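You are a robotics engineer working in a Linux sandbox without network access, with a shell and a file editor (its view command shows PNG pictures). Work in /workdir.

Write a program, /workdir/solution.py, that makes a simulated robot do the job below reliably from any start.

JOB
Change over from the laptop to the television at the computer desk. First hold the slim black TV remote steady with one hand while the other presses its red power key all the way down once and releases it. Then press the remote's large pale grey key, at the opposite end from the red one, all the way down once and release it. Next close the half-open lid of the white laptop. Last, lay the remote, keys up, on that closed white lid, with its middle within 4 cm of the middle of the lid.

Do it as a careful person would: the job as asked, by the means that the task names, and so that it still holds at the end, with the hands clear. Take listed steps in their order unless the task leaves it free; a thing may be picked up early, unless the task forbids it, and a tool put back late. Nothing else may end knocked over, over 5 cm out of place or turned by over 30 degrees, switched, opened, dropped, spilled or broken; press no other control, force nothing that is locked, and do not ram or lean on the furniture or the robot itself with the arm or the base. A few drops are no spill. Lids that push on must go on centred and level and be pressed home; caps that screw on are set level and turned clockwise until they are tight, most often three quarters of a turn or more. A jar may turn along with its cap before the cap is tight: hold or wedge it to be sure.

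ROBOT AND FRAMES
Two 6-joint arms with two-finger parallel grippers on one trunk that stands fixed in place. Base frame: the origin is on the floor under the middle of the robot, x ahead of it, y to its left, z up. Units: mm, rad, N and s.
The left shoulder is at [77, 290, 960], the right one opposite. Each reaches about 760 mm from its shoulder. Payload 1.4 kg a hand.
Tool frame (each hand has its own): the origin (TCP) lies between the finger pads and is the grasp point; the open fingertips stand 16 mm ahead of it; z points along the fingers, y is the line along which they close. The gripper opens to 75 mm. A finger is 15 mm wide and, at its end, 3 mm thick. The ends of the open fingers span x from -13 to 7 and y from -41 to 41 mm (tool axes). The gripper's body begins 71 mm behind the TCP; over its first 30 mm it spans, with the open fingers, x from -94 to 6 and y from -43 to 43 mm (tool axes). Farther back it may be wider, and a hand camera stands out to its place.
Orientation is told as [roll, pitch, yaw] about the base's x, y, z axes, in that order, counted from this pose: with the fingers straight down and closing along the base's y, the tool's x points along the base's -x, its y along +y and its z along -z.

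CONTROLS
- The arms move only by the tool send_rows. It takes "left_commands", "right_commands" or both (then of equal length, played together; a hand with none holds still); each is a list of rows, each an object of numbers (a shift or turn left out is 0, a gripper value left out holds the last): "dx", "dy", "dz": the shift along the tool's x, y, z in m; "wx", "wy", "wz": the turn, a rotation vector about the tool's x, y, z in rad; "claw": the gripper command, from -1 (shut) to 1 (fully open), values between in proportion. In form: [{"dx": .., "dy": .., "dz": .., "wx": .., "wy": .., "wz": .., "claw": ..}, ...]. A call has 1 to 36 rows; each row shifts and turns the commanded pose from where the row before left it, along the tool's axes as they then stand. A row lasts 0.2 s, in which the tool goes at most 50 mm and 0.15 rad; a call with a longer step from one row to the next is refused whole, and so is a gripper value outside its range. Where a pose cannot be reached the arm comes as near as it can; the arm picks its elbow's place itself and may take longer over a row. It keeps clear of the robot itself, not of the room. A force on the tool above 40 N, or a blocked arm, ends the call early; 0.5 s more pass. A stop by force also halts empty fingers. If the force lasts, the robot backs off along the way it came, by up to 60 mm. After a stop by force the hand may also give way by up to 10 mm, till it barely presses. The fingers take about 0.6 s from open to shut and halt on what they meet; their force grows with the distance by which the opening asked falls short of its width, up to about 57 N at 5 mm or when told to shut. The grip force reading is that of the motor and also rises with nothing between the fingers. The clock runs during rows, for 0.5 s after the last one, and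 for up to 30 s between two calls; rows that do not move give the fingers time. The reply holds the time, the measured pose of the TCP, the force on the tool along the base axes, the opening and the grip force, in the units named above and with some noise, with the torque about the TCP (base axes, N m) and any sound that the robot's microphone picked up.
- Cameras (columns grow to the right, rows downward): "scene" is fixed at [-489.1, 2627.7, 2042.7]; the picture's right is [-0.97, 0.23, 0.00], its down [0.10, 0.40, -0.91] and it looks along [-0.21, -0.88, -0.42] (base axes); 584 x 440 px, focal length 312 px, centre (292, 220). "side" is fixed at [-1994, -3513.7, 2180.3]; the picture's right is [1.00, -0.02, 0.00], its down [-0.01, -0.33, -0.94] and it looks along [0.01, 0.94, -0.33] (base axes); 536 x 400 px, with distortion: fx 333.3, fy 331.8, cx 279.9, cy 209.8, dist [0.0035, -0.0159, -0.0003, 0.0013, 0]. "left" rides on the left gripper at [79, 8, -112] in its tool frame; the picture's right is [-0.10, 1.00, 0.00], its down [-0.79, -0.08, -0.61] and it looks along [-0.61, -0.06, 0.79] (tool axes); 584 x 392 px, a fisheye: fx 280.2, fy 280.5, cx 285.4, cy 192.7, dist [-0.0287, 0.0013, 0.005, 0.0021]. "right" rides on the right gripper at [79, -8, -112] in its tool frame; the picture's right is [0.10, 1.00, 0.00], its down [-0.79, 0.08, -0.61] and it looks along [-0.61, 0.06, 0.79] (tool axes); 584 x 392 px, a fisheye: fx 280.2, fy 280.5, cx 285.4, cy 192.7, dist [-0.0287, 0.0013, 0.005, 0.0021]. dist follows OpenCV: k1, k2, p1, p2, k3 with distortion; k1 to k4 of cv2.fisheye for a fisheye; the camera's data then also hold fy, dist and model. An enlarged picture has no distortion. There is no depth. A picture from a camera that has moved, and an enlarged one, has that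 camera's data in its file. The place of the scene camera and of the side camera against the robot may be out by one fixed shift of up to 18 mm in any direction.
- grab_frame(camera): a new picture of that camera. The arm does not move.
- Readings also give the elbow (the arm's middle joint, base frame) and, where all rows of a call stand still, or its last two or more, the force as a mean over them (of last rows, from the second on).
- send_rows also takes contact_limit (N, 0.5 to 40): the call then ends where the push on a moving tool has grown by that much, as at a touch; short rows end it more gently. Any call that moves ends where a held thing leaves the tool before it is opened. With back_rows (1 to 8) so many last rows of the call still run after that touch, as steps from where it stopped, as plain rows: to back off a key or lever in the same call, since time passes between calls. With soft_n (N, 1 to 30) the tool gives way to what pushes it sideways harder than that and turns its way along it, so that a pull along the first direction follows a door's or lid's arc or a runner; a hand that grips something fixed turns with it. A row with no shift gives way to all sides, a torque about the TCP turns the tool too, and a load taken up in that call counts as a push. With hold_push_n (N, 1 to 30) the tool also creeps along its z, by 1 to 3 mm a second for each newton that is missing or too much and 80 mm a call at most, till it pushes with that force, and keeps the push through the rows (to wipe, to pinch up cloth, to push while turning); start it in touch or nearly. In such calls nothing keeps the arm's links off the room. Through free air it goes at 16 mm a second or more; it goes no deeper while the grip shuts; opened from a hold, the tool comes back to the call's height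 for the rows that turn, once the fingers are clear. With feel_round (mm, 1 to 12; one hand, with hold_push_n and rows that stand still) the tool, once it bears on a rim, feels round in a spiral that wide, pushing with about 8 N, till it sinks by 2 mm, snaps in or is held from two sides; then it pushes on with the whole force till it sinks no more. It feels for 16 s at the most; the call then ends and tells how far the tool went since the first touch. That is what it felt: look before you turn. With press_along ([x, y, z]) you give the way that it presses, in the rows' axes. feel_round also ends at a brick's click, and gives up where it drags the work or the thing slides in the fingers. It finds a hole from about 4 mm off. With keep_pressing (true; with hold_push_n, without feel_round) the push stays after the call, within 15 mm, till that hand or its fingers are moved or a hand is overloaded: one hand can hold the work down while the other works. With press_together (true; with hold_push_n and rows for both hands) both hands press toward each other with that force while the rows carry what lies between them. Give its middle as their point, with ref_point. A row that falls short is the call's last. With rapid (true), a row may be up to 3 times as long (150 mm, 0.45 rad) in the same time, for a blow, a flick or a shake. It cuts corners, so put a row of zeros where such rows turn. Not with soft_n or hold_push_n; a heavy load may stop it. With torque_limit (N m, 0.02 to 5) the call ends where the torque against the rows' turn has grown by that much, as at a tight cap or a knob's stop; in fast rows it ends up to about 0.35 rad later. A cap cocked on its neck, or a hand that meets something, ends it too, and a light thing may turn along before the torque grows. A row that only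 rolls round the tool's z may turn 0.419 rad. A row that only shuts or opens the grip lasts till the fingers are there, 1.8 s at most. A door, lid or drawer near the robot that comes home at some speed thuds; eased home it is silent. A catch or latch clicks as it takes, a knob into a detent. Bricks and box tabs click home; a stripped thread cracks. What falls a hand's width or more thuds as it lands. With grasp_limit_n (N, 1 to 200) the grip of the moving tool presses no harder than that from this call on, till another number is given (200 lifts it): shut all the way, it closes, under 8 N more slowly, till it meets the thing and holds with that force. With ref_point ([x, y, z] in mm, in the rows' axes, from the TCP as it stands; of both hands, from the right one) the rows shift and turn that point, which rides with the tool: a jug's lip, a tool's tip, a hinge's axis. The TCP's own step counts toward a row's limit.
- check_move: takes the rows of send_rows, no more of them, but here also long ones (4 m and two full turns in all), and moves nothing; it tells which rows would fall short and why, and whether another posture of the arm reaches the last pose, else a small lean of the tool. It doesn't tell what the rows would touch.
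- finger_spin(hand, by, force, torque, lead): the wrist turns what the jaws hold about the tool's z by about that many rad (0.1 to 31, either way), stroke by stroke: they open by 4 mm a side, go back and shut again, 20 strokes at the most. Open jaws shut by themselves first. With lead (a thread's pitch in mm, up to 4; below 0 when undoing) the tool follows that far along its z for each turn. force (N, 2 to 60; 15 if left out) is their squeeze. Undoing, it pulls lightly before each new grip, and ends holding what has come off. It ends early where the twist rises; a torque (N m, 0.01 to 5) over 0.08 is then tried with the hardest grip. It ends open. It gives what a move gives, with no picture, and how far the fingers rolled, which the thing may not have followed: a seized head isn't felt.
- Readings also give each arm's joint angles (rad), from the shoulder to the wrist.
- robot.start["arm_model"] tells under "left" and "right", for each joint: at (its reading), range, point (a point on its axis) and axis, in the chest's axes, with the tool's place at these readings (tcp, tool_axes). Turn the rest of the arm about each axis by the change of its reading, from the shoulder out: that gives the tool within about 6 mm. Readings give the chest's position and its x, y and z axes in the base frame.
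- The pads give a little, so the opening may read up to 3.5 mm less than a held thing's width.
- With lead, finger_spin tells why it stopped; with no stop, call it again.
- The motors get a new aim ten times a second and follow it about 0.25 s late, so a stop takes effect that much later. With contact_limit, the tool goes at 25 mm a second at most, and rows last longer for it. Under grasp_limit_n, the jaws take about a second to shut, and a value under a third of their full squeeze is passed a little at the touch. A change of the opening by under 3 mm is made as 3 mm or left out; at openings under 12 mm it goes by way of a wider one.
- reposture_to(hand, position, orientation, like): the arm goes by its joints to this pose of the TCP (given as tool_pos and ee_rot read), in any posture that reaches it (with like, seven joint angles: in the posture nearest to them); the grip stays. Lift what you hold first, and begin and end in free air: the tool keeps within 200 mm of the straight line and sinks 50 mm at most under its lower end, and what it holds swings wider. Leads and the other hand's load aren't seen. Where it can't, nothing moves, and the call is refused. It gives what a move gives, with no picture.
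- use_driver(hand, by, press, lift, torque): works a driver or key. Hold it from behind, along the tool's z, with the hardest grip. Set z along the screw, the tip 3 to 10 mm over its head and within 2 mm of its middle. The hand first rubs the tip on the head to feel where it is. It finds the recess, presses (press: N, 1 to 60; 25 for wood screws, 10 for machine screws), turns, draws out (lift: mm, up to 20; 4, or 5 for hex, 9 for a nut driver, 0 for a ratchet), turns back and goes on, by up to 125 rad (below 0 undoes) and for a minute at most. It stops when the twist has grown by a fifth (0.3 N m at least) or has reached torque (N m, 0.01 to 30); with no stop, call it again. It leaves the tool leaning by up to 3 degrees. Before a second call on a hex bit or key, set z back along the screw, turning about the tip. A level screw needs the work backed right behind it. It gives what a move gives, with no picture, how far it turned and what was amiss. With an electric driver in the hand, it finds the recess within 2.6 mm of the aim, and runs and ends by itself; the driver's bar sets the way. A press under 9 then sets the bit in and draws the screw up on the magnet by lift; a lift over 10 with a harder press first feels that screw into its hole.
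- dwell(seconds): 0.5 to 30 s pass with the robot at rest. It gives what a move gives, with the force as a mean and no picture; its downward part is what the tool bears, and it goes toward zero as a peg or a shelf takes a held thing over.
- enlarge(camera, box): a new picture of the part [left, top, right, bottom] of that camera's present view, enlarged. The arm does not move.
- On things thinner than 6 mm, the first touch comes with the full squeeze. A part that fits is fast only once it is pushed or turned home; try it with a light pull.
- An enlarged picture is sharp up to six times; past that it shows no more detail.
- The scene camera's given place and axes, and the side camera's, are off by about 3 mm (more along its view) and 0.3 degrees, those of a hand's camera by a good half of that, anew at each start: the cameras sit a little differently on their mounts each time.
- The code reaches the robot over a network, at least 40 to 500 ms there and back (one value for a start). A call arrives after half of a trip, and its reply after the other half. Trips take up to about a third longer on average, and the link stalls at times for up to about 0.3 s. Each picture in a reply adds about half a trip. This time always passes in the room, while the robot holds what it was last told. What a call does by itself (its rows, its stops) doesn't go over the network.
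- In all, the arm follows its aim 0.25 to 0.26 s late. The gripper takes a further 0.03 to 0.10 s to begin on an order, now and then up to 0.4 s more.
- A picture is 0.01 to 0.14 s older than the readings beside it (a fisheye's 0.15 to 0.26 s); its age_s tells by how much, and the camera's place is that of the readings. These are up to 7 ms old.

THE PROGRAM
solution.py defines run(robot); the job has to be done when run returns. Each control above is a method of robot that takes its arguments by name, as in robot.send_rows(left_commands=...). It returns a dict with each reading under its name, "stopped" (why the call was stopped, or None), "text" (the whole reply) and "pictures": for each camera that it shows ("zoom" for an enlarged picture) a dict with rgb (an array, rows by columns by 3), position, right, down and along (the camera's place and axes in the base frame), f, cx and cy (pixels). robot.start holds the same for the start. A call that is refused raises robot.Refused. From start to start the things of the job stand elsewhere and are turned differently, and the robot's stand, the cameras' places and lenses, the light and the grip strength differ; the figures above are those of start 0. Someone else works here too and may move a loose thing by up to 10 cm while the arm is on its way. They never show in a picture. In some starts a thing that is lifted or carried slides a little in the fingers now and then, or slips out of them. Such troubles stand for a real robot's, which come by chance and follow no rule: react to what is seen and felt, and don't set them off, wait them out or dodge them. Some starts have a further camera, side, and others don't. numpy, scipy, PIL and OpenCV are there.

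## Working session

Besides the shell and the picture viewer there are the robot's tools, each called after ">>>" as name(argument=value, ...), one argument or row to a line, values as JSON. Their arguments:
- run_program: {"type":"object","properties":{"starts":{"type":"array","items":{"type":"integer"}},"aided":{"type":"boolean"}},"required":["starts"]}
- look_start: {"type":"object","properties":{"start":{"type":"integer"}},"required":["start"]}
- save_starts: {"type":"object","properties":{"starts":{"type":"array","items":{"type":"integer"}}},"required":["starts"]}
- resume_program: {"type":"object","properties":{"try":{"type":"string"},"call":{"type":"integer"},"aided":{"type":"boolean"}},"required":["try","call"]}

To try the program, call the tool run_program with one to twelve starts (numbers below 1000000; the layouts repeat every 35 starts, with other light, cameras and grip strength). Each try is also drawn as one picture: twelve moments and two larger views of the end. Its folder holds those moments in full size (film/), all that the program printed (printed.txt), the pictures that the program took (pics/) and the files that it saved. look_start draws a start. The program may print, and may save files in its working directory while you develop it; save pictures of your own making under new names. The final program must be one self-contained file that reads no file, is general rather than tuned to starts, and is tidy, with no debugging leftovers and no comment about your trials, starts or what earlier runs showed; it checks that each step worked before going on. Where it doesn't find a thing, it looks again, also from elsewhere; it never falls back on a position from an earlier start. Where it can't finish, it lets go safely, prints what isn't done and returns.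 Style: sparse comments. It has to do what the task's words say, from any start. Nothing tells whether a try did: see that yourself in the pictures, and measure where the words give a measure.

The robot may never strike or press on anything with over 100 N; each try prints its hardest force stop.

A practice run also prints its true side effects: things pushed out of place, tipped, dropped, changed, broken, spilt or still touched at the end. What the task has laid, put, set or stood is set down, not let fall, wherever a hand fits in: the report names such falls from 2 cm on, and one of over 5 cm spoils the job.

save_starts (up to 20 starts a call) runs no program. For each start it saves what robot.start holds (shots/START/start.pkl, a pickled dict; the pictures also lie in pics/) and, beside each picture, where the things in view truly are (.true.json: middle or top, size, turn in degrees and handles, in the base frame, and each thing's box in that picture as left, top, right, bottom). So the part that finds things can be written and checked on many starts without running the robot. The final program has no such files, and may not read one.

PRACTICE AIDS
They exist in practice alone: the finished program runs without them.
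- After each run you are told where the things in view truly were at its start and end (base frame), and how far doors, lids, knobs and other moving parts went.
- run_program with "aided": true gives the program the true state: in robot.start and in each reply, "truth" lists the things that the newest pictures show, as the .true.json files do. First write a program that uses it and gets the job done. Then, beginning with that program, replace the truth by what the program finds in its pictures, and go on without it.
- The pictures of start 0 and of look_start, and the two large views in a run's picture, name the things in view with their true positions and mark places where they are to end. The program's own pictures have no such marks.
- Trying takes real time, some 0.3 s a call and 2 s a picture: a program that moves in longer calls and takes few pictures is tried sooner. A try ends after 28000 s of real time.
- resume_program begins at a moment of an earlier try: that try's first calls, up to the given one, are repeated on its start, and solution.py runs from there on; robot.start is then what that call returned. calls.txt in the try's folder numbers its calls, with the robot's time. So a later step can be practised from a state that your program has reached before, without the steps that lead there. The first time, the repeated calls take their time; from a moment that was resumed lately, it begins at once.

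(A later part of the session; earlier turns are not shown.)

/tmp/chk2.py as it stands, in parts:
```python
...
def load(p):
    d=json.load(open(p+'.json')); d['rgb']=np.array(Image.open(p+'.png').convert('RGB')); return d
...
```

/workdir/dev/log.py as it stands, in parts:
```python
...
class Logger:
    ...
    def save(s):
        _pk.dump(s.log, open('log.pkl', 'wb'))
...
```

>>> run_program(
  starts=[1086,1088,1092,1094,1097,1099,1100,1102,1103,1114,1123,1138],
)

```text
start 1086: the program ran to its end; ended at 367 s after 164 calls; force stops 0; side effects: none; picture: runs/037_start1086/film.png
truly, at the start (base frame, mm): tv remote middle [341.0, -153.0, 751.0], turned 80.0 degrees; tv remote power key middle [286.0, -143.0, 760.0], slid to -0.0 (shut 0.0, open 2.0); tv remote source key middle [395.0, -163.0, 760.0], slid to -0.0 (shut 0.0, open 2.0); white laptop lid middle [518.0, 124.0, 823.0], turned to 44.7 degrees (shut 0.0, open 110.0); white laptop middle [497.0, 101.0, 745.0], turned -33.0 degrees; black bottle cap middle [421.0, -269.0, 981.0], turned -45.0 degrees; clear sports bottle middle [421.0, -269.0, 856.0], turned -45.0 degrees; grey mouse pad middle [306.0, -218.0, 741.0], turned -48.0 degrees; computer mouse middle [269.0, -269.0, 760.0], turned -45.0 degrees; monitor power key middle [537.0, -301.0, 806.0], slid to -0.0 (shut 0.0, open 2.0); black charger middle [496.0, -298.0, 756.0], turned -35.0 degrees; tied charging lead middle [591.0, -308.0, 751.0], turned 41.0 degrees; small grey cup middle [491.0, -421.0, 765.0], turned -45.0 degrees; monitor middle [740.0, -121.0, 943.0], turned -133.0 degrees
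truly, at the end (base frame, mm): tv remote middle [502.0, 99.0, 765.0], turned 120.0 degrees; tv remote power key middle [454.0, 72.0, 775.0], slid to -0.0 (shut 0.0, open 2.0); tv remote source key middle [550.0, 126.0, 775.0], slid to -0.0 (shut 0.0, open 2.0); white laptop lid middle [502.0, 99.0, 754.0], turned to -0.0 degrees (shut 0.0, open 110.0); white laptop middle [497.0, 101.0, 745.0], turned -33.0 degrees; black bottle cap middle [422.0, -269.0, 981.0], turned -45.0 degrees; clear sports bottle middle [422.0, -269.0, 856.0], turned -45.0 degrees; computer mouse middle [269.0, -269.0, 760.0], turned -45.0 degrees; grey mouse pad middle [306.0, -218.0, 741.0], turned -48.0 degrees; black charger middle [497.0, -298.0, 756.0], turned -35.0 degrees; small grey cup middle [491.0, -421.0, 765.0], turned -45.0 degrees; crumpled tissue middle [290.0, -597.0, 746.0], its own corners [[189.0, -529.0, 744.0], [252.0, -709.0, 740.0], [393.0, -662.0, 742.0], [327.0, -484.0, 750.0]], 97% lying open
truly, parts that move: tv remote power key slides from 0 (shut) to 2 (open) mm: -0 at the start, -0 to 2 on the way, -0 at the end; tv remote source key slides from 0 (shut) to 2 (open) mm: -0 at the start, -0 to 2 on the way, -0 at the end; white laptop lid turns from 0 (shut) to 110 (open) degrees: 44.7 at the start, -0 to 44.7 on the way, -0 at the end; monitor power key slides from 0 (shut) to 2 (open) mm: -0 at the start, -0 to -0 on the way, -0 at the end

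start 1088: the program ran to its end; ended at 378 s after 189 calls; force stops 0; side effects: none; picture: runs/037_start1088/film.png
truly, at the start (base frame, mm): tv remote middle [562.0, -156.0, 751.0], turned 102.0 degrees; badge press middle [-3980.0, -210.0, 895.0], turned 90.0 degrees; white laptop lid middle [598.0, 75.0, 823.0], turned to 44.7 degrees (shut 0.0, open 110.0); white laptop middle [579.0, 99.0, 745.0], turned -131.0 degrees
truly, at the end (base frame, mm): tv remote middle [569.0, 96.0, 765.0], turned -64.0 degrees; badge press middle [-3980.0, -210.0, 895.0], turned 90.0 degrees; tv remote power key middle [619.0, 121.0, 775.0], slid to -0.0 (shut 0.0, open 2.0); tv remote source key middle [519.0, 73.0, 775.0], slid to -0.0 (shut 0.0, open 2.0); white laptop lid middle [576.0, 95.0, 754.0], turned to -0.0 degrees (shut 0.0, open 110.0); white laptop middle [579.0, 99.0, 745.0], turned -131.0 degrees; earbud case middle [560.0, 390.0, 760.0], turned -70.0 degrees
truly, parts that move: white laptop lid turns from 0 (shut) to 110 (open) degrees: 44.7 at the start, -0 to 44.7 on the way, -0 at the end; tv remote power key slides from 0 (shut) to 2 (open) mm: -0 at the start, -0 to 2 on the way, -0 at the end; tv remote source key slides from 0 (shut) to 2 (open) mm: -0 at the start, -0 to 2 on the way, -0 at the end; monitor power key slides from 0 (shut) to 2 (open) mm: -0 at the start, -0 to -0 on the way, -0 at the end

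start 1092: the program ran to its end; ended at 301 s after 162 calls; force stops 0; side effects: none; picture: runs/037_start1092/film.png
truly, at the start (base frame, mm): tv remote middle [533.0, -132.0, 751.0], turned 85.0 degrees; badge press middle [-3980.0, -110.0, 895.0], turned 90.0 degrees; white laptop lid middle [593.0, 203.0, 823.0], turned to 44.7 degrees (shut 0.0, open 110.0); white laptop middle [571.0, 224.0, 745.0], turned -125.0 degrees; earbud case middle [560.0, 490.0, 760.0], turned -70.0 degrees
truly, at the end (base frame, mm): tv remote middle [575.0, 222.0, 765.0], turned -179.0 degrees; badge press middle [-3980.0, -110.0, 895.0], turned 90.0 degrees; tv remote power key middle [576.0, 166.0, 775.0], slid to -0.0 (shut 0.0, open 2.0); tv remote source key middle [574.0, 277.0, 775.0], slid to -0.0 (shut 0.0, open 2.0); white laptop lid middle [569.0, 220.0, 754.0], turned to -0.0 degrees (shut 0.0, open 110.0); white laptop middle [571.0, 224.0, 745.0], turned -125.0 degrees
truly, parts that move: white laptop lid turns from 0 (shut) to 110 (open) degrees: 44.7 at the start, -0 to 44.7 on the way, -0 at the end; tv remote power key slides from 0 (shut) to 2 (open) mm: -0 at the start, -0 to 2 on the way, -0 at the end; tv remote source key slides from 0 (shut) to 2 (open) mm: -0 at the start, -0 to 2 on the way, -0 at the end

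start 1094: the program ran to its end; ended at 278 s after 156 calls; force stops 0; side effects: none; picture: runs/037_start1094/film.png
truly, at the start (base frame, mm): tv remote middle [611.0, -117.0, 751.0], turned 36.0 degrees; badge press middle [-3930.0, -60.0, 895.0], turned 90.0 degrees; white laptop lid middle [613.0, 227.0, 823.0], turned to 44.7 degrees (shut 0.0, open 110.0); white laptop middle [612.0, 196.0, 745.0], turned 7.0 degrees
truly, at the end (base frame, mm): tv remote middle [615.0, 194.0, 765.0], turned 24.0 degrees; badge press middle [-3930.0, -60.0, 895.0], turned 90.0 degrees; tv remote power key middle [593.0, 246.0, 775.0], slid to -0.0 (shut 0.0, open 2.0); tv remote source key middle [637.0, 144.0, 775.0], slid to -0.0 (shut 0.0, open 2.0); white laptop lid middle [617.0, 197.0, 754.0], turned to -0.0 degrees (shut 0.0, open 110.0); white laptop middle [612.0, 196.0, 745.0], turned 8.0 degrees
truly, parts that move: white laptop lid turns from 0 (shut) to 110 (open) degrees: 44.7 at the start, -0 to 44.7 on the way, -0 at the end; tv remote power key slides from 0 (shut) to 2 (open) mm: -0 at the start, -0 to 2 on the way, -0 at the end; tv remote source key slides from 0 (shut) to 2 (open) mm: -0 at the start, -0 to 2 on the way, -0 at the end

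start 1097: the program ran to its end; ended at 386 s after 191 calls; force stops 0; side effects: none; picture: runs/037_start1097/film.png
truly, at the start (base frame, mm): tv remote middle [620.0, -111.0, 751.0], turned 116.0 degrees; badge press middle [-3930.0, -160.0, 895.0], turned 90.0 degrees; white laptop lid middle [610.0, 159.0, 823.0], turned to 44.7 degrees (shut 0.0, open 110.0); white laptop middle [623.0, 131.0, 745.0], turned 33.0 degrees
truly, at the end (base frame, mm): tv remote middle [629.0, 134.0, 765.0], turned -137.0 degrees; badge press middle [-3930.0, -160.0, 895.0], turned 90.0 degrees; tv remote power key middle [667.0, 92.0, 775.0], slid to -0.0 (shut 0.0, open 2.0); tv remote source key middle [592.0, 174.0, 775.0], slid to -0.0 (shut 0.0, open 2.0); white laptop lid middle [627.0, 134.0, 754.0], turned to -0.0 degrees (shut 0.0, open 110.0); white laptop middle [623.0, 131.0, 745.0], turned 34.0 degrees
truly, parts that move: white laptop lid turns from 0 (shut) to 110 (open) degrees: 44.7 at the start, -0 to 44.7 on the way, -0 at the end; tv remote power key slides from 0 (shut) to 2 (open) mm: -0 at the start, -0 to 2 on the way, -0 at the end; tv remote source key slides from 0 (shut) to 2 (open) mm: -0 at the start, -0 to 2 on the way, -0 at the end; monitor power key slides from 0 (shut) to 2 (open) mm: -0 at the start, -0 to -0 on the way, -0 at the end

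start 1099: the program ran to its end; ended at 331 s after 145 calls; force stops 0; side effects: none; picture: runs/037_start1099/film.png
truly, at the start (base frame, mm): tv remote middle [381.0, -207.0, 751.0], turned 72.0 degrees; badge press middle [-2893.0, 3018.0, 895.0], turned 45.0 degrees; tv remote power key middle [328.0, -189.0, 760.0], slid to -0.0 (shut 0.0, open 2.0); tv remote source key middle [433.0, -224.0, 760.0], slid to -0.0 (shut 0.0, open 2.0); white laptop lid middle [573.0, 13.0, 823.0], turned to 44.7 degrees (shut 0.0, open 110.0); white laptop middle [593.0, 36.0, 745.0], turned 148.0 degrees; black bottle cap middle [492.0, -339.0, 981.0], turned -45.0 degrees; grey mouse pad middle [377.0, -289.0, 741.0], turned -47.0 degrees; clear sports bottle middle [492.0, -339.0, 856.0], turned -45.0 degrees; computer mouse middle [340.0, -339.0, 760.0], turned -45.0 degrees; black charger middle [567.0, -369.0, 756.0], turned -35.0 degrees
truly, at the end (base frame, mm): tv remote middle [599.0, 40.0, 765.0], turned 138.0 degrees; badge press middle [-2893.0, 3018.0, 895.0], turned 45.0 degrees; tv remote power key middle [562.0, -2.0, 775.0], slid to -0.0 (shut 0.0, open 2.0); tv remote source key middle [636.0, 81.0, 775.0], slid to -0.0 (shut 0.0, open 2.0); white laptop lid middle [589.0, 39.0, 754.0], turned to -0.0 degrees (shut 0.0, open 110.0); white laptop middle [593.0, 36.0, 745.0], turned 148.0 degrees; black bottle cap middle [492.0, -339.0, 981.0], turned -45.0 degrees; clear sports bottle middle [492.0, -339.0, 856.0], turned -45.0 degrees; computer mouse middle [340.0, -339.0, 760.0], turned -45.0 degrees; grey mouse pad middle [377.0, -289.0, 741.0], turned -47.0 degrees; black charger middle [567.0, -369.0, 756.0], turned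 -35.0 degrees
truly, parts that move: tv remote power key slides from 0 (shut) to 2 (open) mm: -0 at the start, -0 to 2 on the way, -0 at the end; tv remote source key slides from 0 (shut) to 2 (open) mm: -0 at the start, -0 to 2 on the way, -0 at the end; white laptop lid turns from 0 (shut) to 110 (open) degrees: 44.7 at the start, -0 to 44.7 on the way, -0 at the end

start 1100: the program ran to its end; ended at 338 s after 161 calls; force stops 0; side effects: none; picture: runs/037_start1100/film.png
truly, at the start (base frame, mm): tv remote middle [544.0, -168.0, 751.0], turned 133.0 degrees; badge press middle [-3980.0, -210.0, 895.0], turned 90.0 degrees; white laptop lid middle [507.0, 146.0, 823.0], turned to 44.7 degrees (shut 0.0, open 110.0); white laptop middle [537.0, 142.0, 745.0], turned 91.0 degrees
truly, at the end (base frame, mm): tv remote middle [536.0, 138.0, 765.0], turned -140.0 degrees; badge press middle [-3980.0, -210.0, 895.0], turned 90.0 degrees; tv remote power key middle [572.0, 95.0, 775.0], slid to -0.0 (shut 0.0, open 2.0); tv remote source key middle [501.0, 180.0, 775.0], slid to -0.0 (shut 0.0, open 2.0); white laptop lid middle [536.0, 147.0, 754.0], turned to -0.0 degrees (shut 0.0, open 110.0); white laptop middle [537.0, 142.0, 745.0], turned 91.0 degrees; earbud case middle [560.0, 390.0, 760.0], turned -70.0 degrees
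truly, parts that move: white laptop lid turns from 0 (shut) to 110 (open) degrees: 44.7 at the start, -0 to 44.7 on the way, -0 at the end; tv remote power key slides from 0 (shut) to 2 (open) mm: -0 at the start, -0 to 2 on the way, -0 at the end; tv remote source key slides from 0 (shut) to 2 (open) mm: -0 at the start, -0 to 2 on the way, -0 at the end

start 1102: the program ran to its end; ended at 341 s after 167 calls; force stops 0; side effects: none; picture: runs/037_start1102/film.png
truly, at the start (base frame, mm): tv remote middle [540.0, -153.0, 751.0], turned 116.0 degrees; badge press middle [-3980.0, -110.0, 895.0], turned 90.0 degrees; white laptop lid middle [600.0, 249.0, 823.0], turned to 44.7 degrees (shut 0.0, open 110.0); white laptop middle [586.0, 222.0, 745.0], turned -17.0 degrees
truly, at the end (base frame, mm): tv remote middle [585.0, 234.0, 765.0], turned -168.0 degrees; badge press middle [-3980.0, -110.0, 895.0], turned 90.0 degrees; tv remote power key middle [596.0, 179.0, 775.0], slid to -0.0 (shut 0.0, open 2.0); tv remote source key middle [574.0, 288.0, 775.0], slid to -0.0 (shut 0.0, open 2.0); white laptop lid middle [591.0, 221.0, 754.0], turned to -0.0 degrees (shut 0.0, open 110.0); white laptop middle [586.0, 222.0, 745.0], turned -17.0 degrees
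truly, parts that move: white laptop lid turns from 0 (shut) to 110 (open) degrees: 44.7 at the start, -0 to 44.7 on the way, -0 at the end; tv remote power key slides from 0 (shut) to 2 (open) mm: -0 at the start, -0 to 2 on the way, -0 at the end; tv remote source key slides from 0 (shut) to 2 (open) mm: -0 at the start, -0 to 2 on the way, -0 at the end; monitor power key slides from 0 (shut) to 2 (open) mm: -0 at the start, -0 to -0 on the way, -0 at the end

start 1103: the program ran to its end; ended at 309 s after 164 calls; force stops 0; side effects: none; picture: runs/037_start1103/film.png
truly, at the start (base frame, mm): tv remote middle [563.0, -187.0, 751.0], turned 94.0 degrees; badge press middle [-3980.0, -210.0, 895.0], turned 90.0 degrees; white laptop lid middle [504.0, 100.0, 823.0], turned to 44.6 degrees (shut 0.0, open 110.0); white laptop middle [534.0, 96.0, 745.0], turned 93.0 degrees
truly, at the end (base frame, mm): tv remote middle [535.0, 96.0, 765.0], turned -66.0 degrees; badge press middle [-3980.0, -210.0, 895.0], turned 90.0 degrees; tv remote power key middle [586.0, 119.0, 775.0], slid to -0.0 (shut 0.0, open 2.0); tv remote source key middle [484.0, 74.0, 775.0], slid to -0.0 (shut 0.0, open 2.0); white laptop lid middle [533.0, 101.0, 754.0], turned to -0.0 degrees (shut 0.0, open 110.0); white laptop middle [534.0, 96.0, 745.0], turned 93.0 degrees; earbud case middle [560.0, 390.0, 760.0], turned -70.0 degrees
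truly, parts that move: white laptop lid turns from 0 (shut) to 110 (open) degrees: 44.6 at the start, -0 to 44.6 on the way, -0 at the end; tv remote power key slides from 0 (shut) to 2 (open) mm: -0 at the start, -0 to 2 on the way, -0 at the end; tv remote source key slides from 0 (shut) to 2 (open) mm: -0 at the start, -0 to 2 on the way, -0 at the end; monitor power key slides from 0 (shut) to 2 (open) mm: -0 at the start, -0 to -0 on the way, -0 at the end

start 1114: the program ran to its end; ended at 303 s after 152 calls; force stops 0; side effects: none; picture: runs/037_start1114/film.png
truly, at the start (base frame, mm): tv remote middle [418.0, -117.0, 751.0], turned 85.0 degrees; badge press middle [-4080.0, -210.0, 895.0], turned 90.0 degrees; tv remote power key middle [362.0, -112.0, 760.0], slid to -0.0 (shut 0.0, open 2.0); tv remote source key middle [473.0, -122.0, 760.0], slid to -0.0 (shut 0.0, open 2.0); white laptop lid middle [512.0, 134.0, 823.0], turned to 44.7 degrees (shut 0.0, open 110.0); white laptop middle [481.0, 134.0, 745.0], turned -81.0 degrees; earbud case middle [460.0, 390.0, 760.0], turned -70.0 degrees; grey mouse pad middle [571.0, -238.0, 741.0], turned -3.0 degrees; black bottle cap middle [688.0, -192.0, 981.0], turned 0.0 degrees; computer mouse middle [580.0, -300.0, 760.0], turned 0.0 degrees; cracker middle [514.0, 400.0, 765.0], turned -74.0 degrees; cracker middle [514.0, 400.0, 757.0], turned -76.0 degrees; clear sports bottle middle [688.0, -192.0, 856.0], turned 0.0 degrees; cracker middle [514.0, 400.0, 748.0], turned -78.0 degrees; cracker tray middle [513.0, 405.0, 752.0], turned -78.0 degrees
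truly, at the end (base frame, mm): tv remote middle [486.0, 129.0, 765.0], turned 179.0 degrees; badge press middle [-4080.0, -210.0, 895.0], turned 90.0 degrees; tv remote power key middle [486.0, 73.0, 775.0], slid to -0.0 (shut 0.0, open 2.0); tv remote source key middle [487.0, 184.0, 775.0], slid to -0.0 (shut 0.0, open 2.0); white laptop lid middle [482.0, 129.0, 754.0], turned to -0.0 degrees (shut 0.0, open 110.0); white laptop middle [481.0, 134.0, 745.0], turned -81.0 degrees; earbud case middle [460.0, 390.0, 760.0], turned -70.0 degrees; cracker middle [514.0, 400.0, 765.0], turned -74.0 degrees; cracker middle [514.0, 400.0, 757.0], turned -76.0 degrees; cracker middle [514.0, 400.0, 748.0], turned -78.0 degrees; cracker tray middle [513.0, 405.0, 752.0], turned -78.0 degrees; cracker middle [489.0, 517.0, 754.0], turned -78.0 degrees
truly, parts that move: tv remote power key slides from 0 (shut) to 2 (open) mm: -0 at the start, -0 to 2 on the way, -0 at the end; tv remote source key slides from 0 (shut) to 2 (open) mm: -0 at the start, -0 to 2 on the way, -0 at the end; white laptop lid turns from 0 (shut) to 110 (open) degrees: 44.7 at the start, -0 to 44.7 on the way, -0 at the end

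start 1123: the program ran to its end; ended at 332 s after 171 calls; force stops 0; side effects: none; picture: runs/037_start1123/film.png
truly, at the start (base frame, mm): tv remote middle [562.0, -156.0, 751.0], turned 102.0 degrees; badge press middle [-3980.0, -210.0, 895.0], turned 90.0 degrees; white laptop lid middle [598.0, 75.0, 823.0], turned to 44.7 degrees (shut 0.0, open 110.0); white laptop middle [579.0, 99.0, 745.0], turned -131.0 degrees; earbud case middle [560.0, 390.0, 760.0], turned -70.0 degrees
truly, at the end (base frame, mm): tv remote middle [567.0, 96.0, 765.0], turned -66.0 degrees; badge press middle [-3980.0, -210.0, 895.0], turned 90.0 degrees; tv remote power key middle [618.0, 119.0, 775.0], slid to -0.0 (shut 0.0, open 2.0); tv remote source key middle [517.0, 74.0, 775.0], slid to -0.0 (shut 0.0, open 2.0); white laptop lid middle [576.0, 95.0, 754.0], turned to -0.0 degrees (shut 0.0, open 110.0); white laptop middle [579.0, 99.0, 745.0], turned -131.0 degrees; earbud case middle [560.0, 390.0, 760.0], turned -70.0 degrees
truly, parts that move: white laptop lid turns from 0 (shut) to 110 (open) degrees: 44.7 at the start, -0 to 44.7 on the way, -0 at the end; tv remote power key slides from 0 (shut) to 2 (open) mm: -0 at the start, -0 to 2 on the way, -0 at the end; tv remote source key slides from 0 (shut) to 2 (open) mm: -0 at the start, -0 to 2 on the way, -0 at the end; monitor power key slides from 0 (shut) to 2 (open) mm: -0 at the start, -0 to -0 on the way, -0 at the end

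start 1138: the program ran to its end; ended at 295 s after 159 calls; force stops 0; side effects: none; picture: runs/037_start1138/film.png
truly, at the start (base frame, mm): tv remote middle [563.0, -187.0, 751.0], turned 94.0 degrees; badge press middle [-3980.0, -210.0, 895.0], turned 90.0 degrees; white laptop lid middle [504.0, 100.0, 823.0], turned to 44.6 degrees (shut 0.0, open 110.0); white laptop middle [534.0, 96.0, 745.0], turned 93.0 degrees
truly, at the end (base frame, mm): tv remote middle [523.0, 92.0, 765.0], turned -68.0 degrees; badge press middle [-3980.0, -210.0, 895.0], turned 90.0 degrees; tv remote power key middle [575.0, 113.0, 775.0], slid to -0.0 (shut 0.0, open 2.0); tv remote source key middle [472.0, 71.0, 775.0], slid to -0.0 (shut 0.0, open 2.0); white laptop lid middle [533.0, 101.0, 754.0], turned to -0.0 degrees (shut 0.0, open 110.0); white laptop middle [534.0, 96.0, 745.0], turned 93.0 degrees; earbud case middle [560.0, 390.0, 760.0], turned -70.0 degrees
truly, parts that move: white laptop lid turns from 0 (shut) to 110 (open) degrees: 44.6 at the start, -0 to 44.6 on the way, -0 at the end; tv remote power key slides from 0 (shut) to 2 (open) mm: -0 at the start, -0 to 2 on the way, -0 at the end; tv remote source key slides from 0 (shut) to 2 (open) mm: -0 at the start, -0 to 2 on the way, -0 at the end
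```

```bash
cd /workdir; cmp solution.py runs/037_start1138/solution.py && echo same; cat runs/037_*/printed.txt; grep -nE "open\(|pickle|truth|\.note\(|print\(" solution.py; python3 - <<'E'
import glob,os
from PIL import Image, ImageDraw
# count of pictures after the lid phase, and a strip of each try's close views
for group,name in ((('1088','1097','1123','1102'),'a'),(('1086','1092','1100','1103'),'b'),(('1094','1099','1114','1138'),'c')):
    W=112;C=17;rows=[]
    for s in group:
        fs=sorted(glob.glob(f'runs/037_start{s}/pics/*_zoom.png'))[4:]
        rows.append((s,fs))
    n=sum((len(fs)+C-1)//C for s,fs in rows)
    im=Image.new('RGB',(W*C,W*n+8*len(rows)));d=ImageDraw.Draw(im);y=0
    for s,fs in rows:
        for i,f in enumerate(fs):
            im.paste(Image.open(f).convert('RGB').resize((W,W)),((i%C)*W,y+(i//C)*W));d.text(((i%C)*W+2,y+(i//C)*W+2),(s+' ' if i==0 else '')+os.path.basename(f)[:3],fill=(255,255,0))
        y+=W*((len(fs)+C-1)//C)+8
    im.save(f'/tmp/z{name}.png')
E
```

```text
same
1226:            print('Not done as asked: the %s key clicked more than once.' % ('red' if key is RED_KEY else 'grey'))
1361:        print('Not done: %s (%s).' % (', '.join(name for name, _ in steps), why))
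1365:        print('Not done: take the hands clear (%s).' % why)
```

View /tmp/za.png

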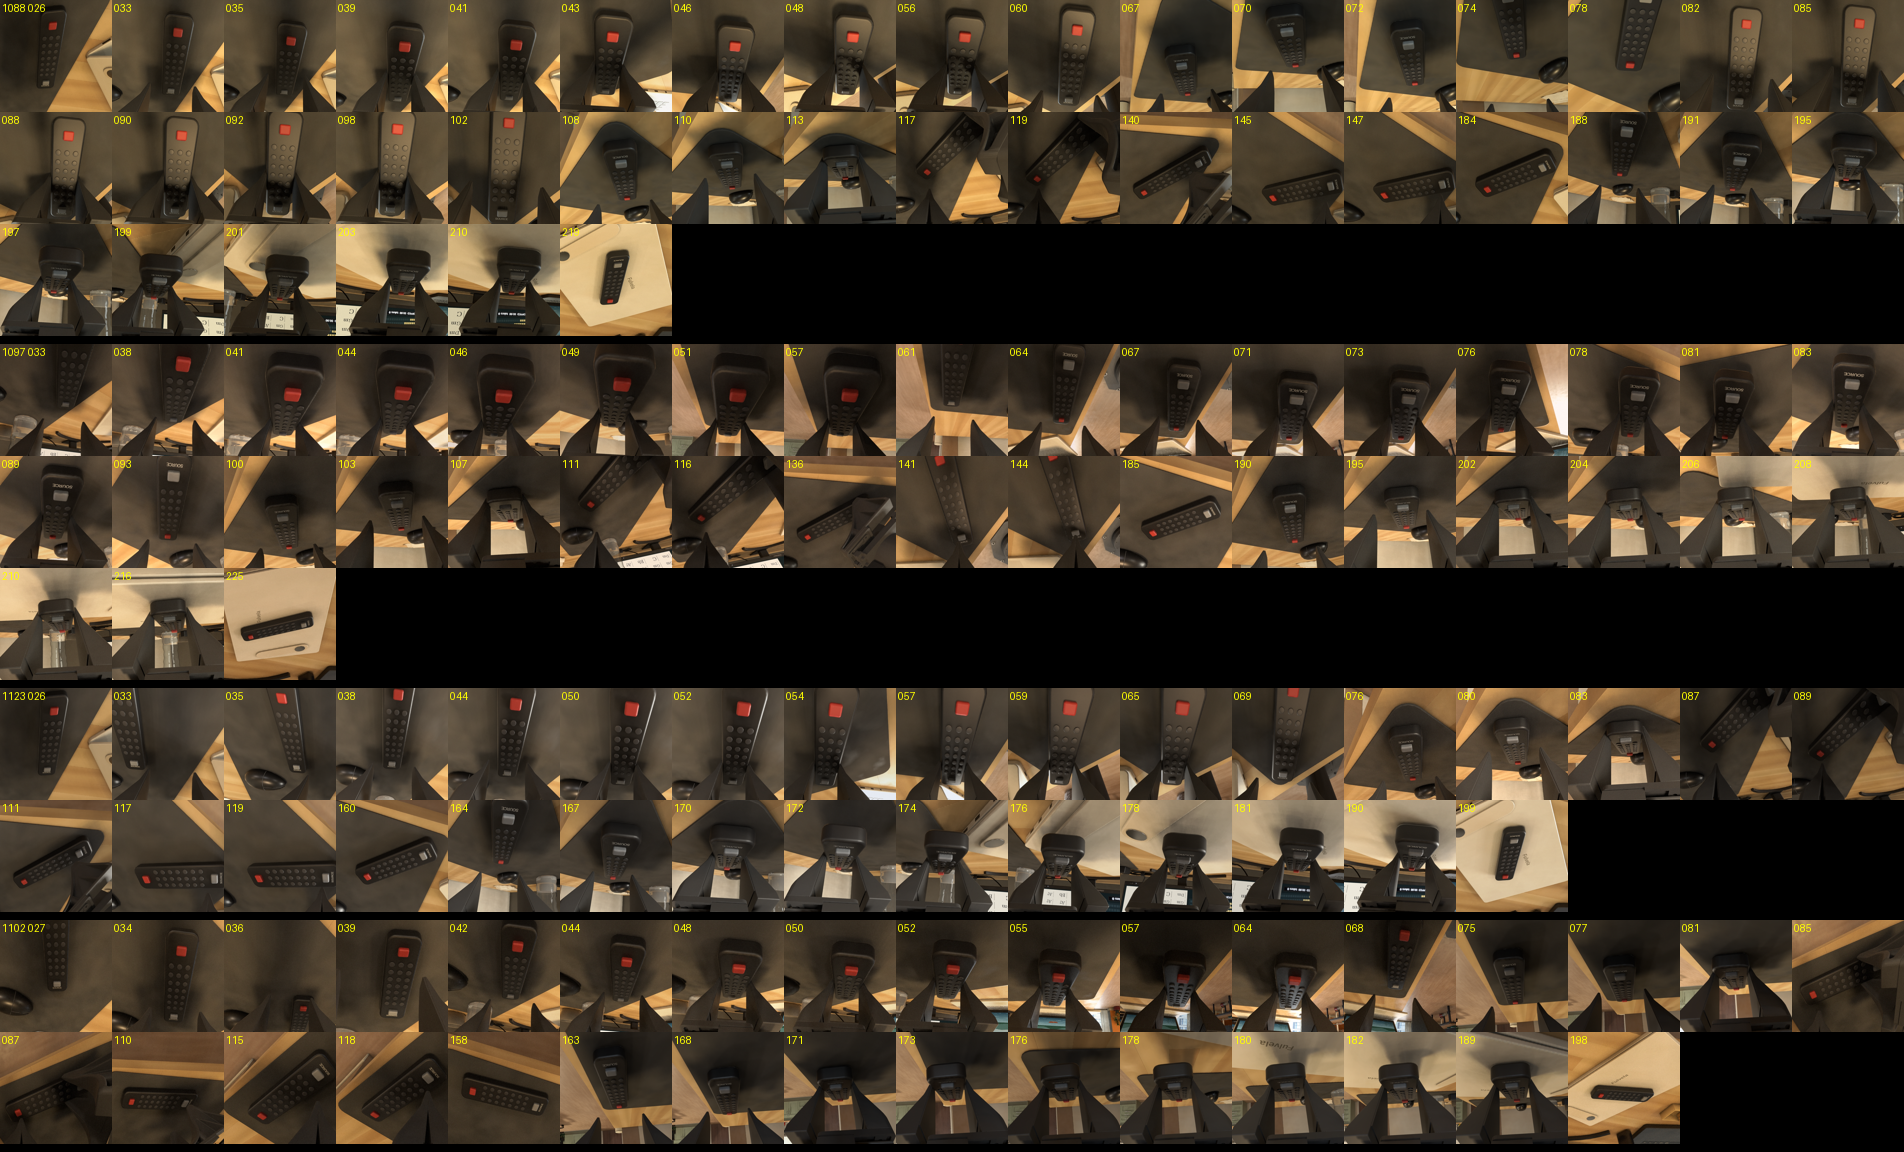

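View /tmp/zb.png

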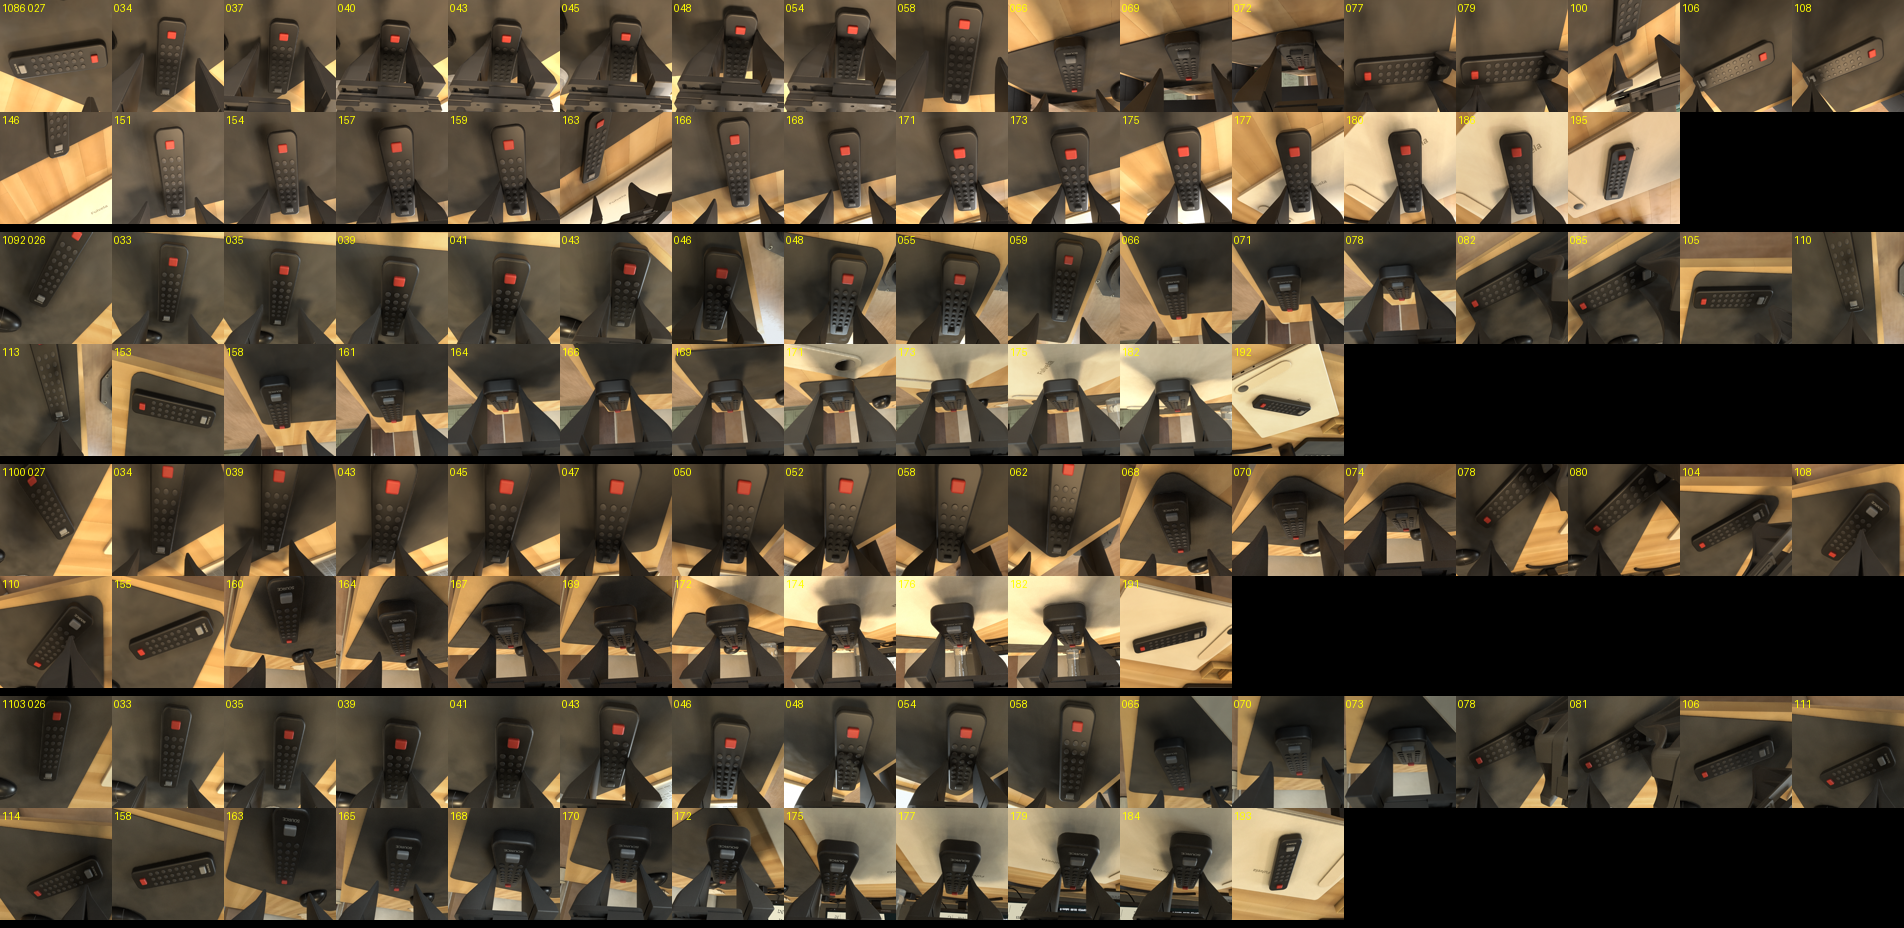

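View /tmp/zc.png

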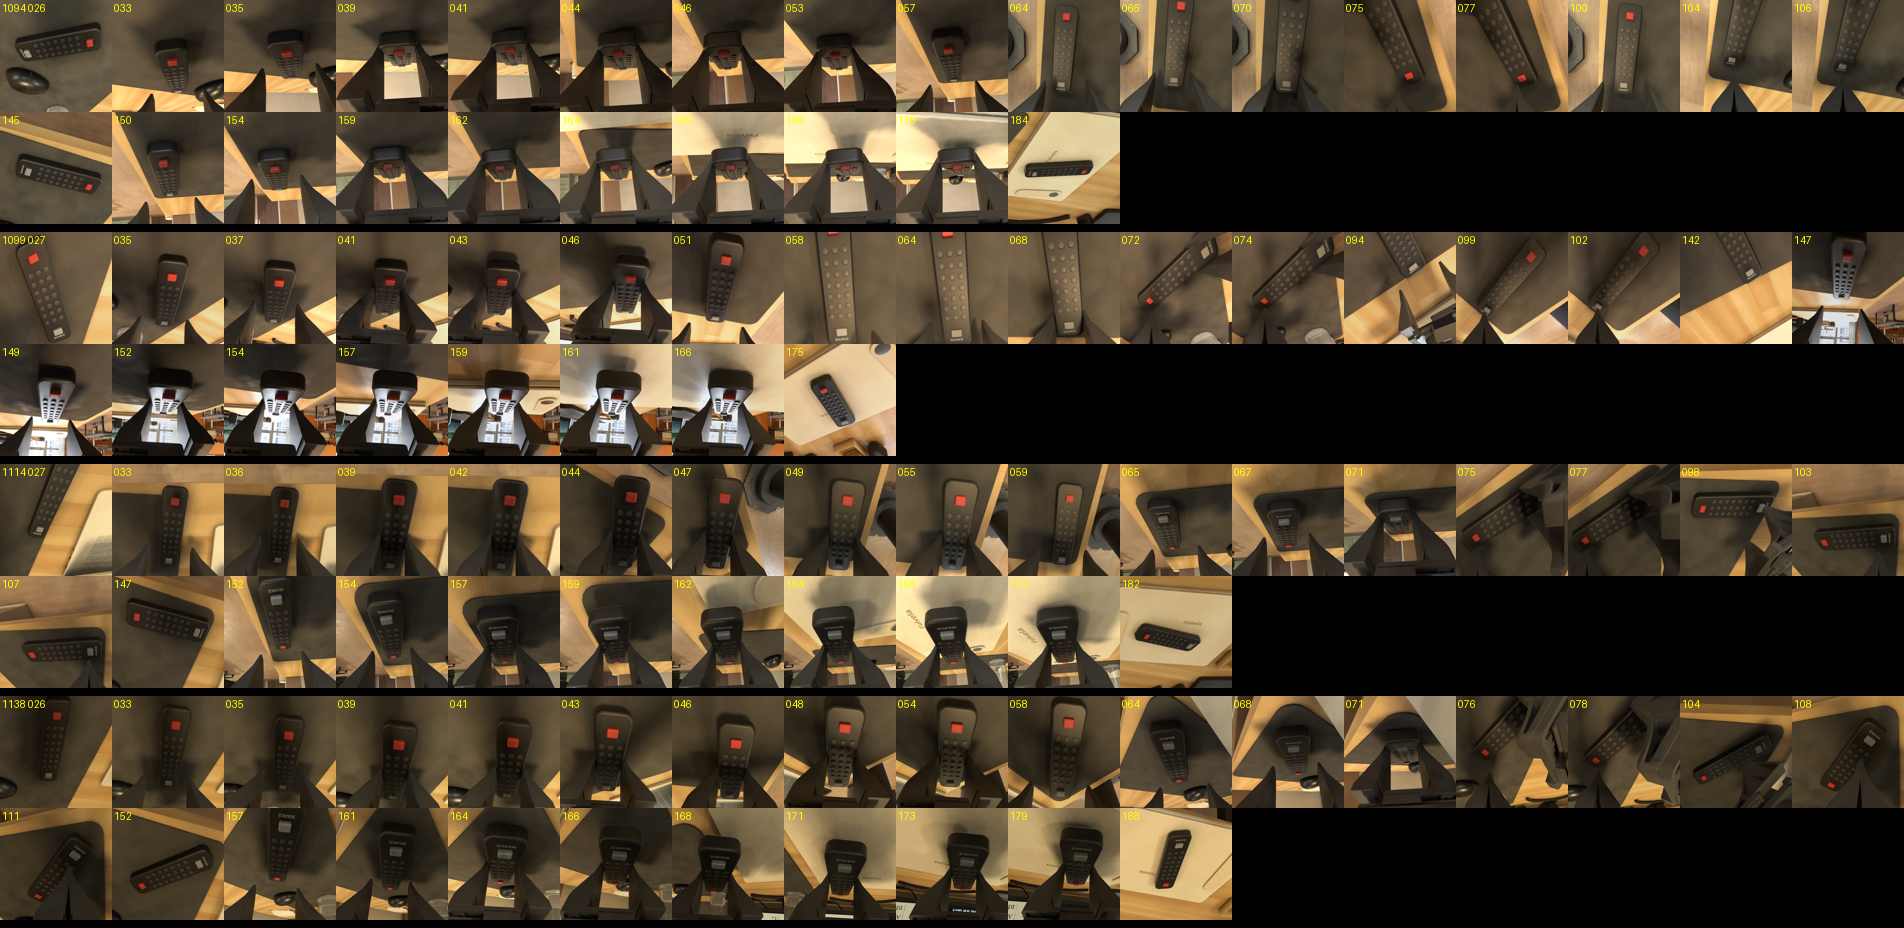

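```bash
cd /workdir; echo 1099; sed -n 28,46p runs/037_start1099/calls.txt | tr '\n' ';'; echo; echo 1086; sed -n 122,142p runs/037_start1086/calls.txt | tr '\n' ';'; python3 - <<'E'
from PIL import Image, ImageDraw
import json
n=[('1099','043'),('1099','046'),('1099','051'),('1086','157'),('1086','159'),('1086','163')]
im=Image.new('RGB',(3*400,2*400)); d=ImageDraw.Draw(im)
for i,(s,k) in enumerate(n):
    p=f'/workdir/runs/037_start{s}/pics/{k}_zoom'
    im.paste(Image.open(p+'.png').convert('RGB').resize((400,400)),((i%3)*400,(i//3)*400)); d.text(((i%3)*400+3,(i//3)*400+3),f"{s} {k} {json.load(open(p+'.json'))['position']}",fill=(255,255,0))
im.save('/tmp/s.png')
E
```

```text
1099
28 56.3 s send_rows;29 56.8 s enlarge;30 59.2 s send_rows;31 61.0 s send_rows;32 61.4 s enlarge;33 63.3 s send_rows;34 63.7 s enlarge;35 66.3 s send_rows;36 66.8 s enlarge;37 70.0 s send_rows;38 71.9 s send_rows;39 74.1 s send_rows;40 74.5 s enlarge;41 81.5 s send_rows;42 89.7 s send_rows;43 91.5 s send_rows;44 93.5 s send_rows;45 93.9 s enlarge;46 96.2 s send_rows;
1086
122 290.1 s enlarge;123 292.8 s send_rows;124 293.2 s enlarge;125 295.6 s send_rows;126 297.4 s send_rows;127 297.8 s enlarge;128 299.9 s send_rows;129 300.3 s enlarge;130 303.4 s send_rows;131 305.4 s send_rows;132 307.5 s send_rows;133 307.9 s enlarge;134 311.5 s send_rows;135 311.9 s enlarge;136 314.4 s send_rows;137 314.9 s enlarge;138 317.1 s send_rows;139 318.9 s send_rows;140 319.3 s enlarge;141 321.3 s send_rows;142 321.7 s enlarge;
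```

View /tmp/s.png

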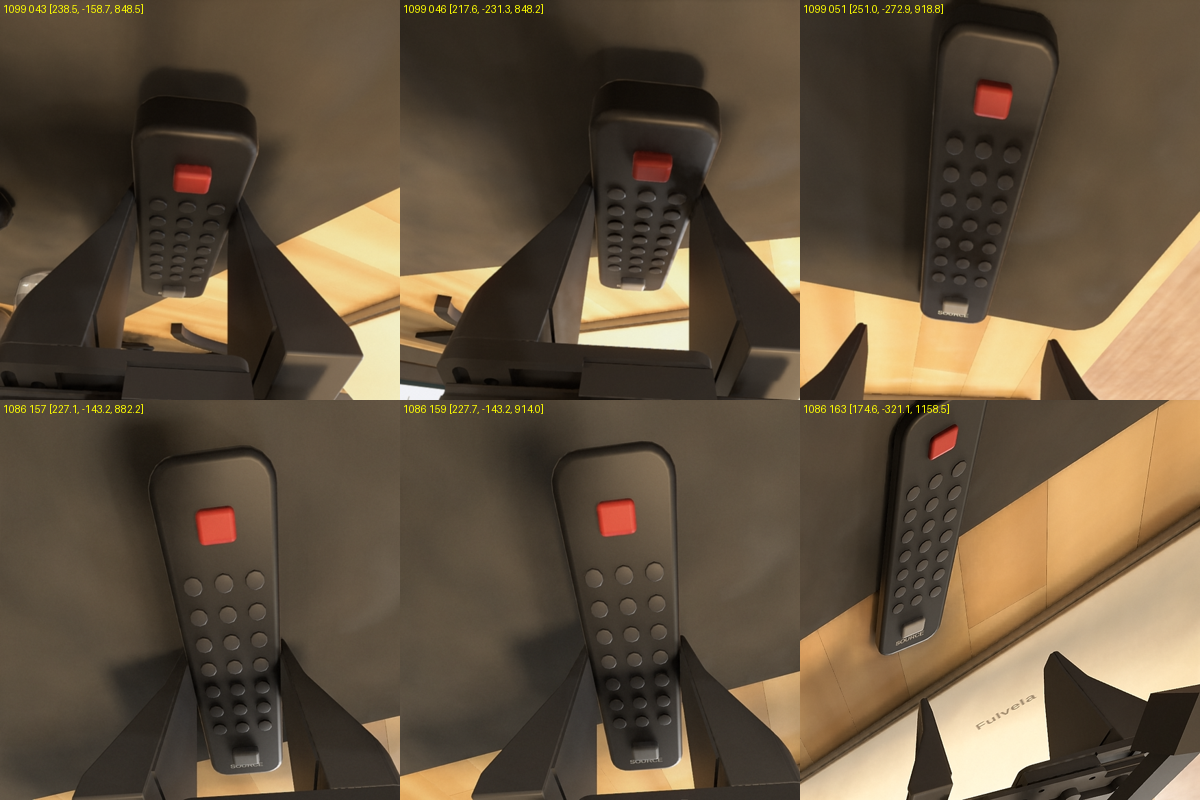

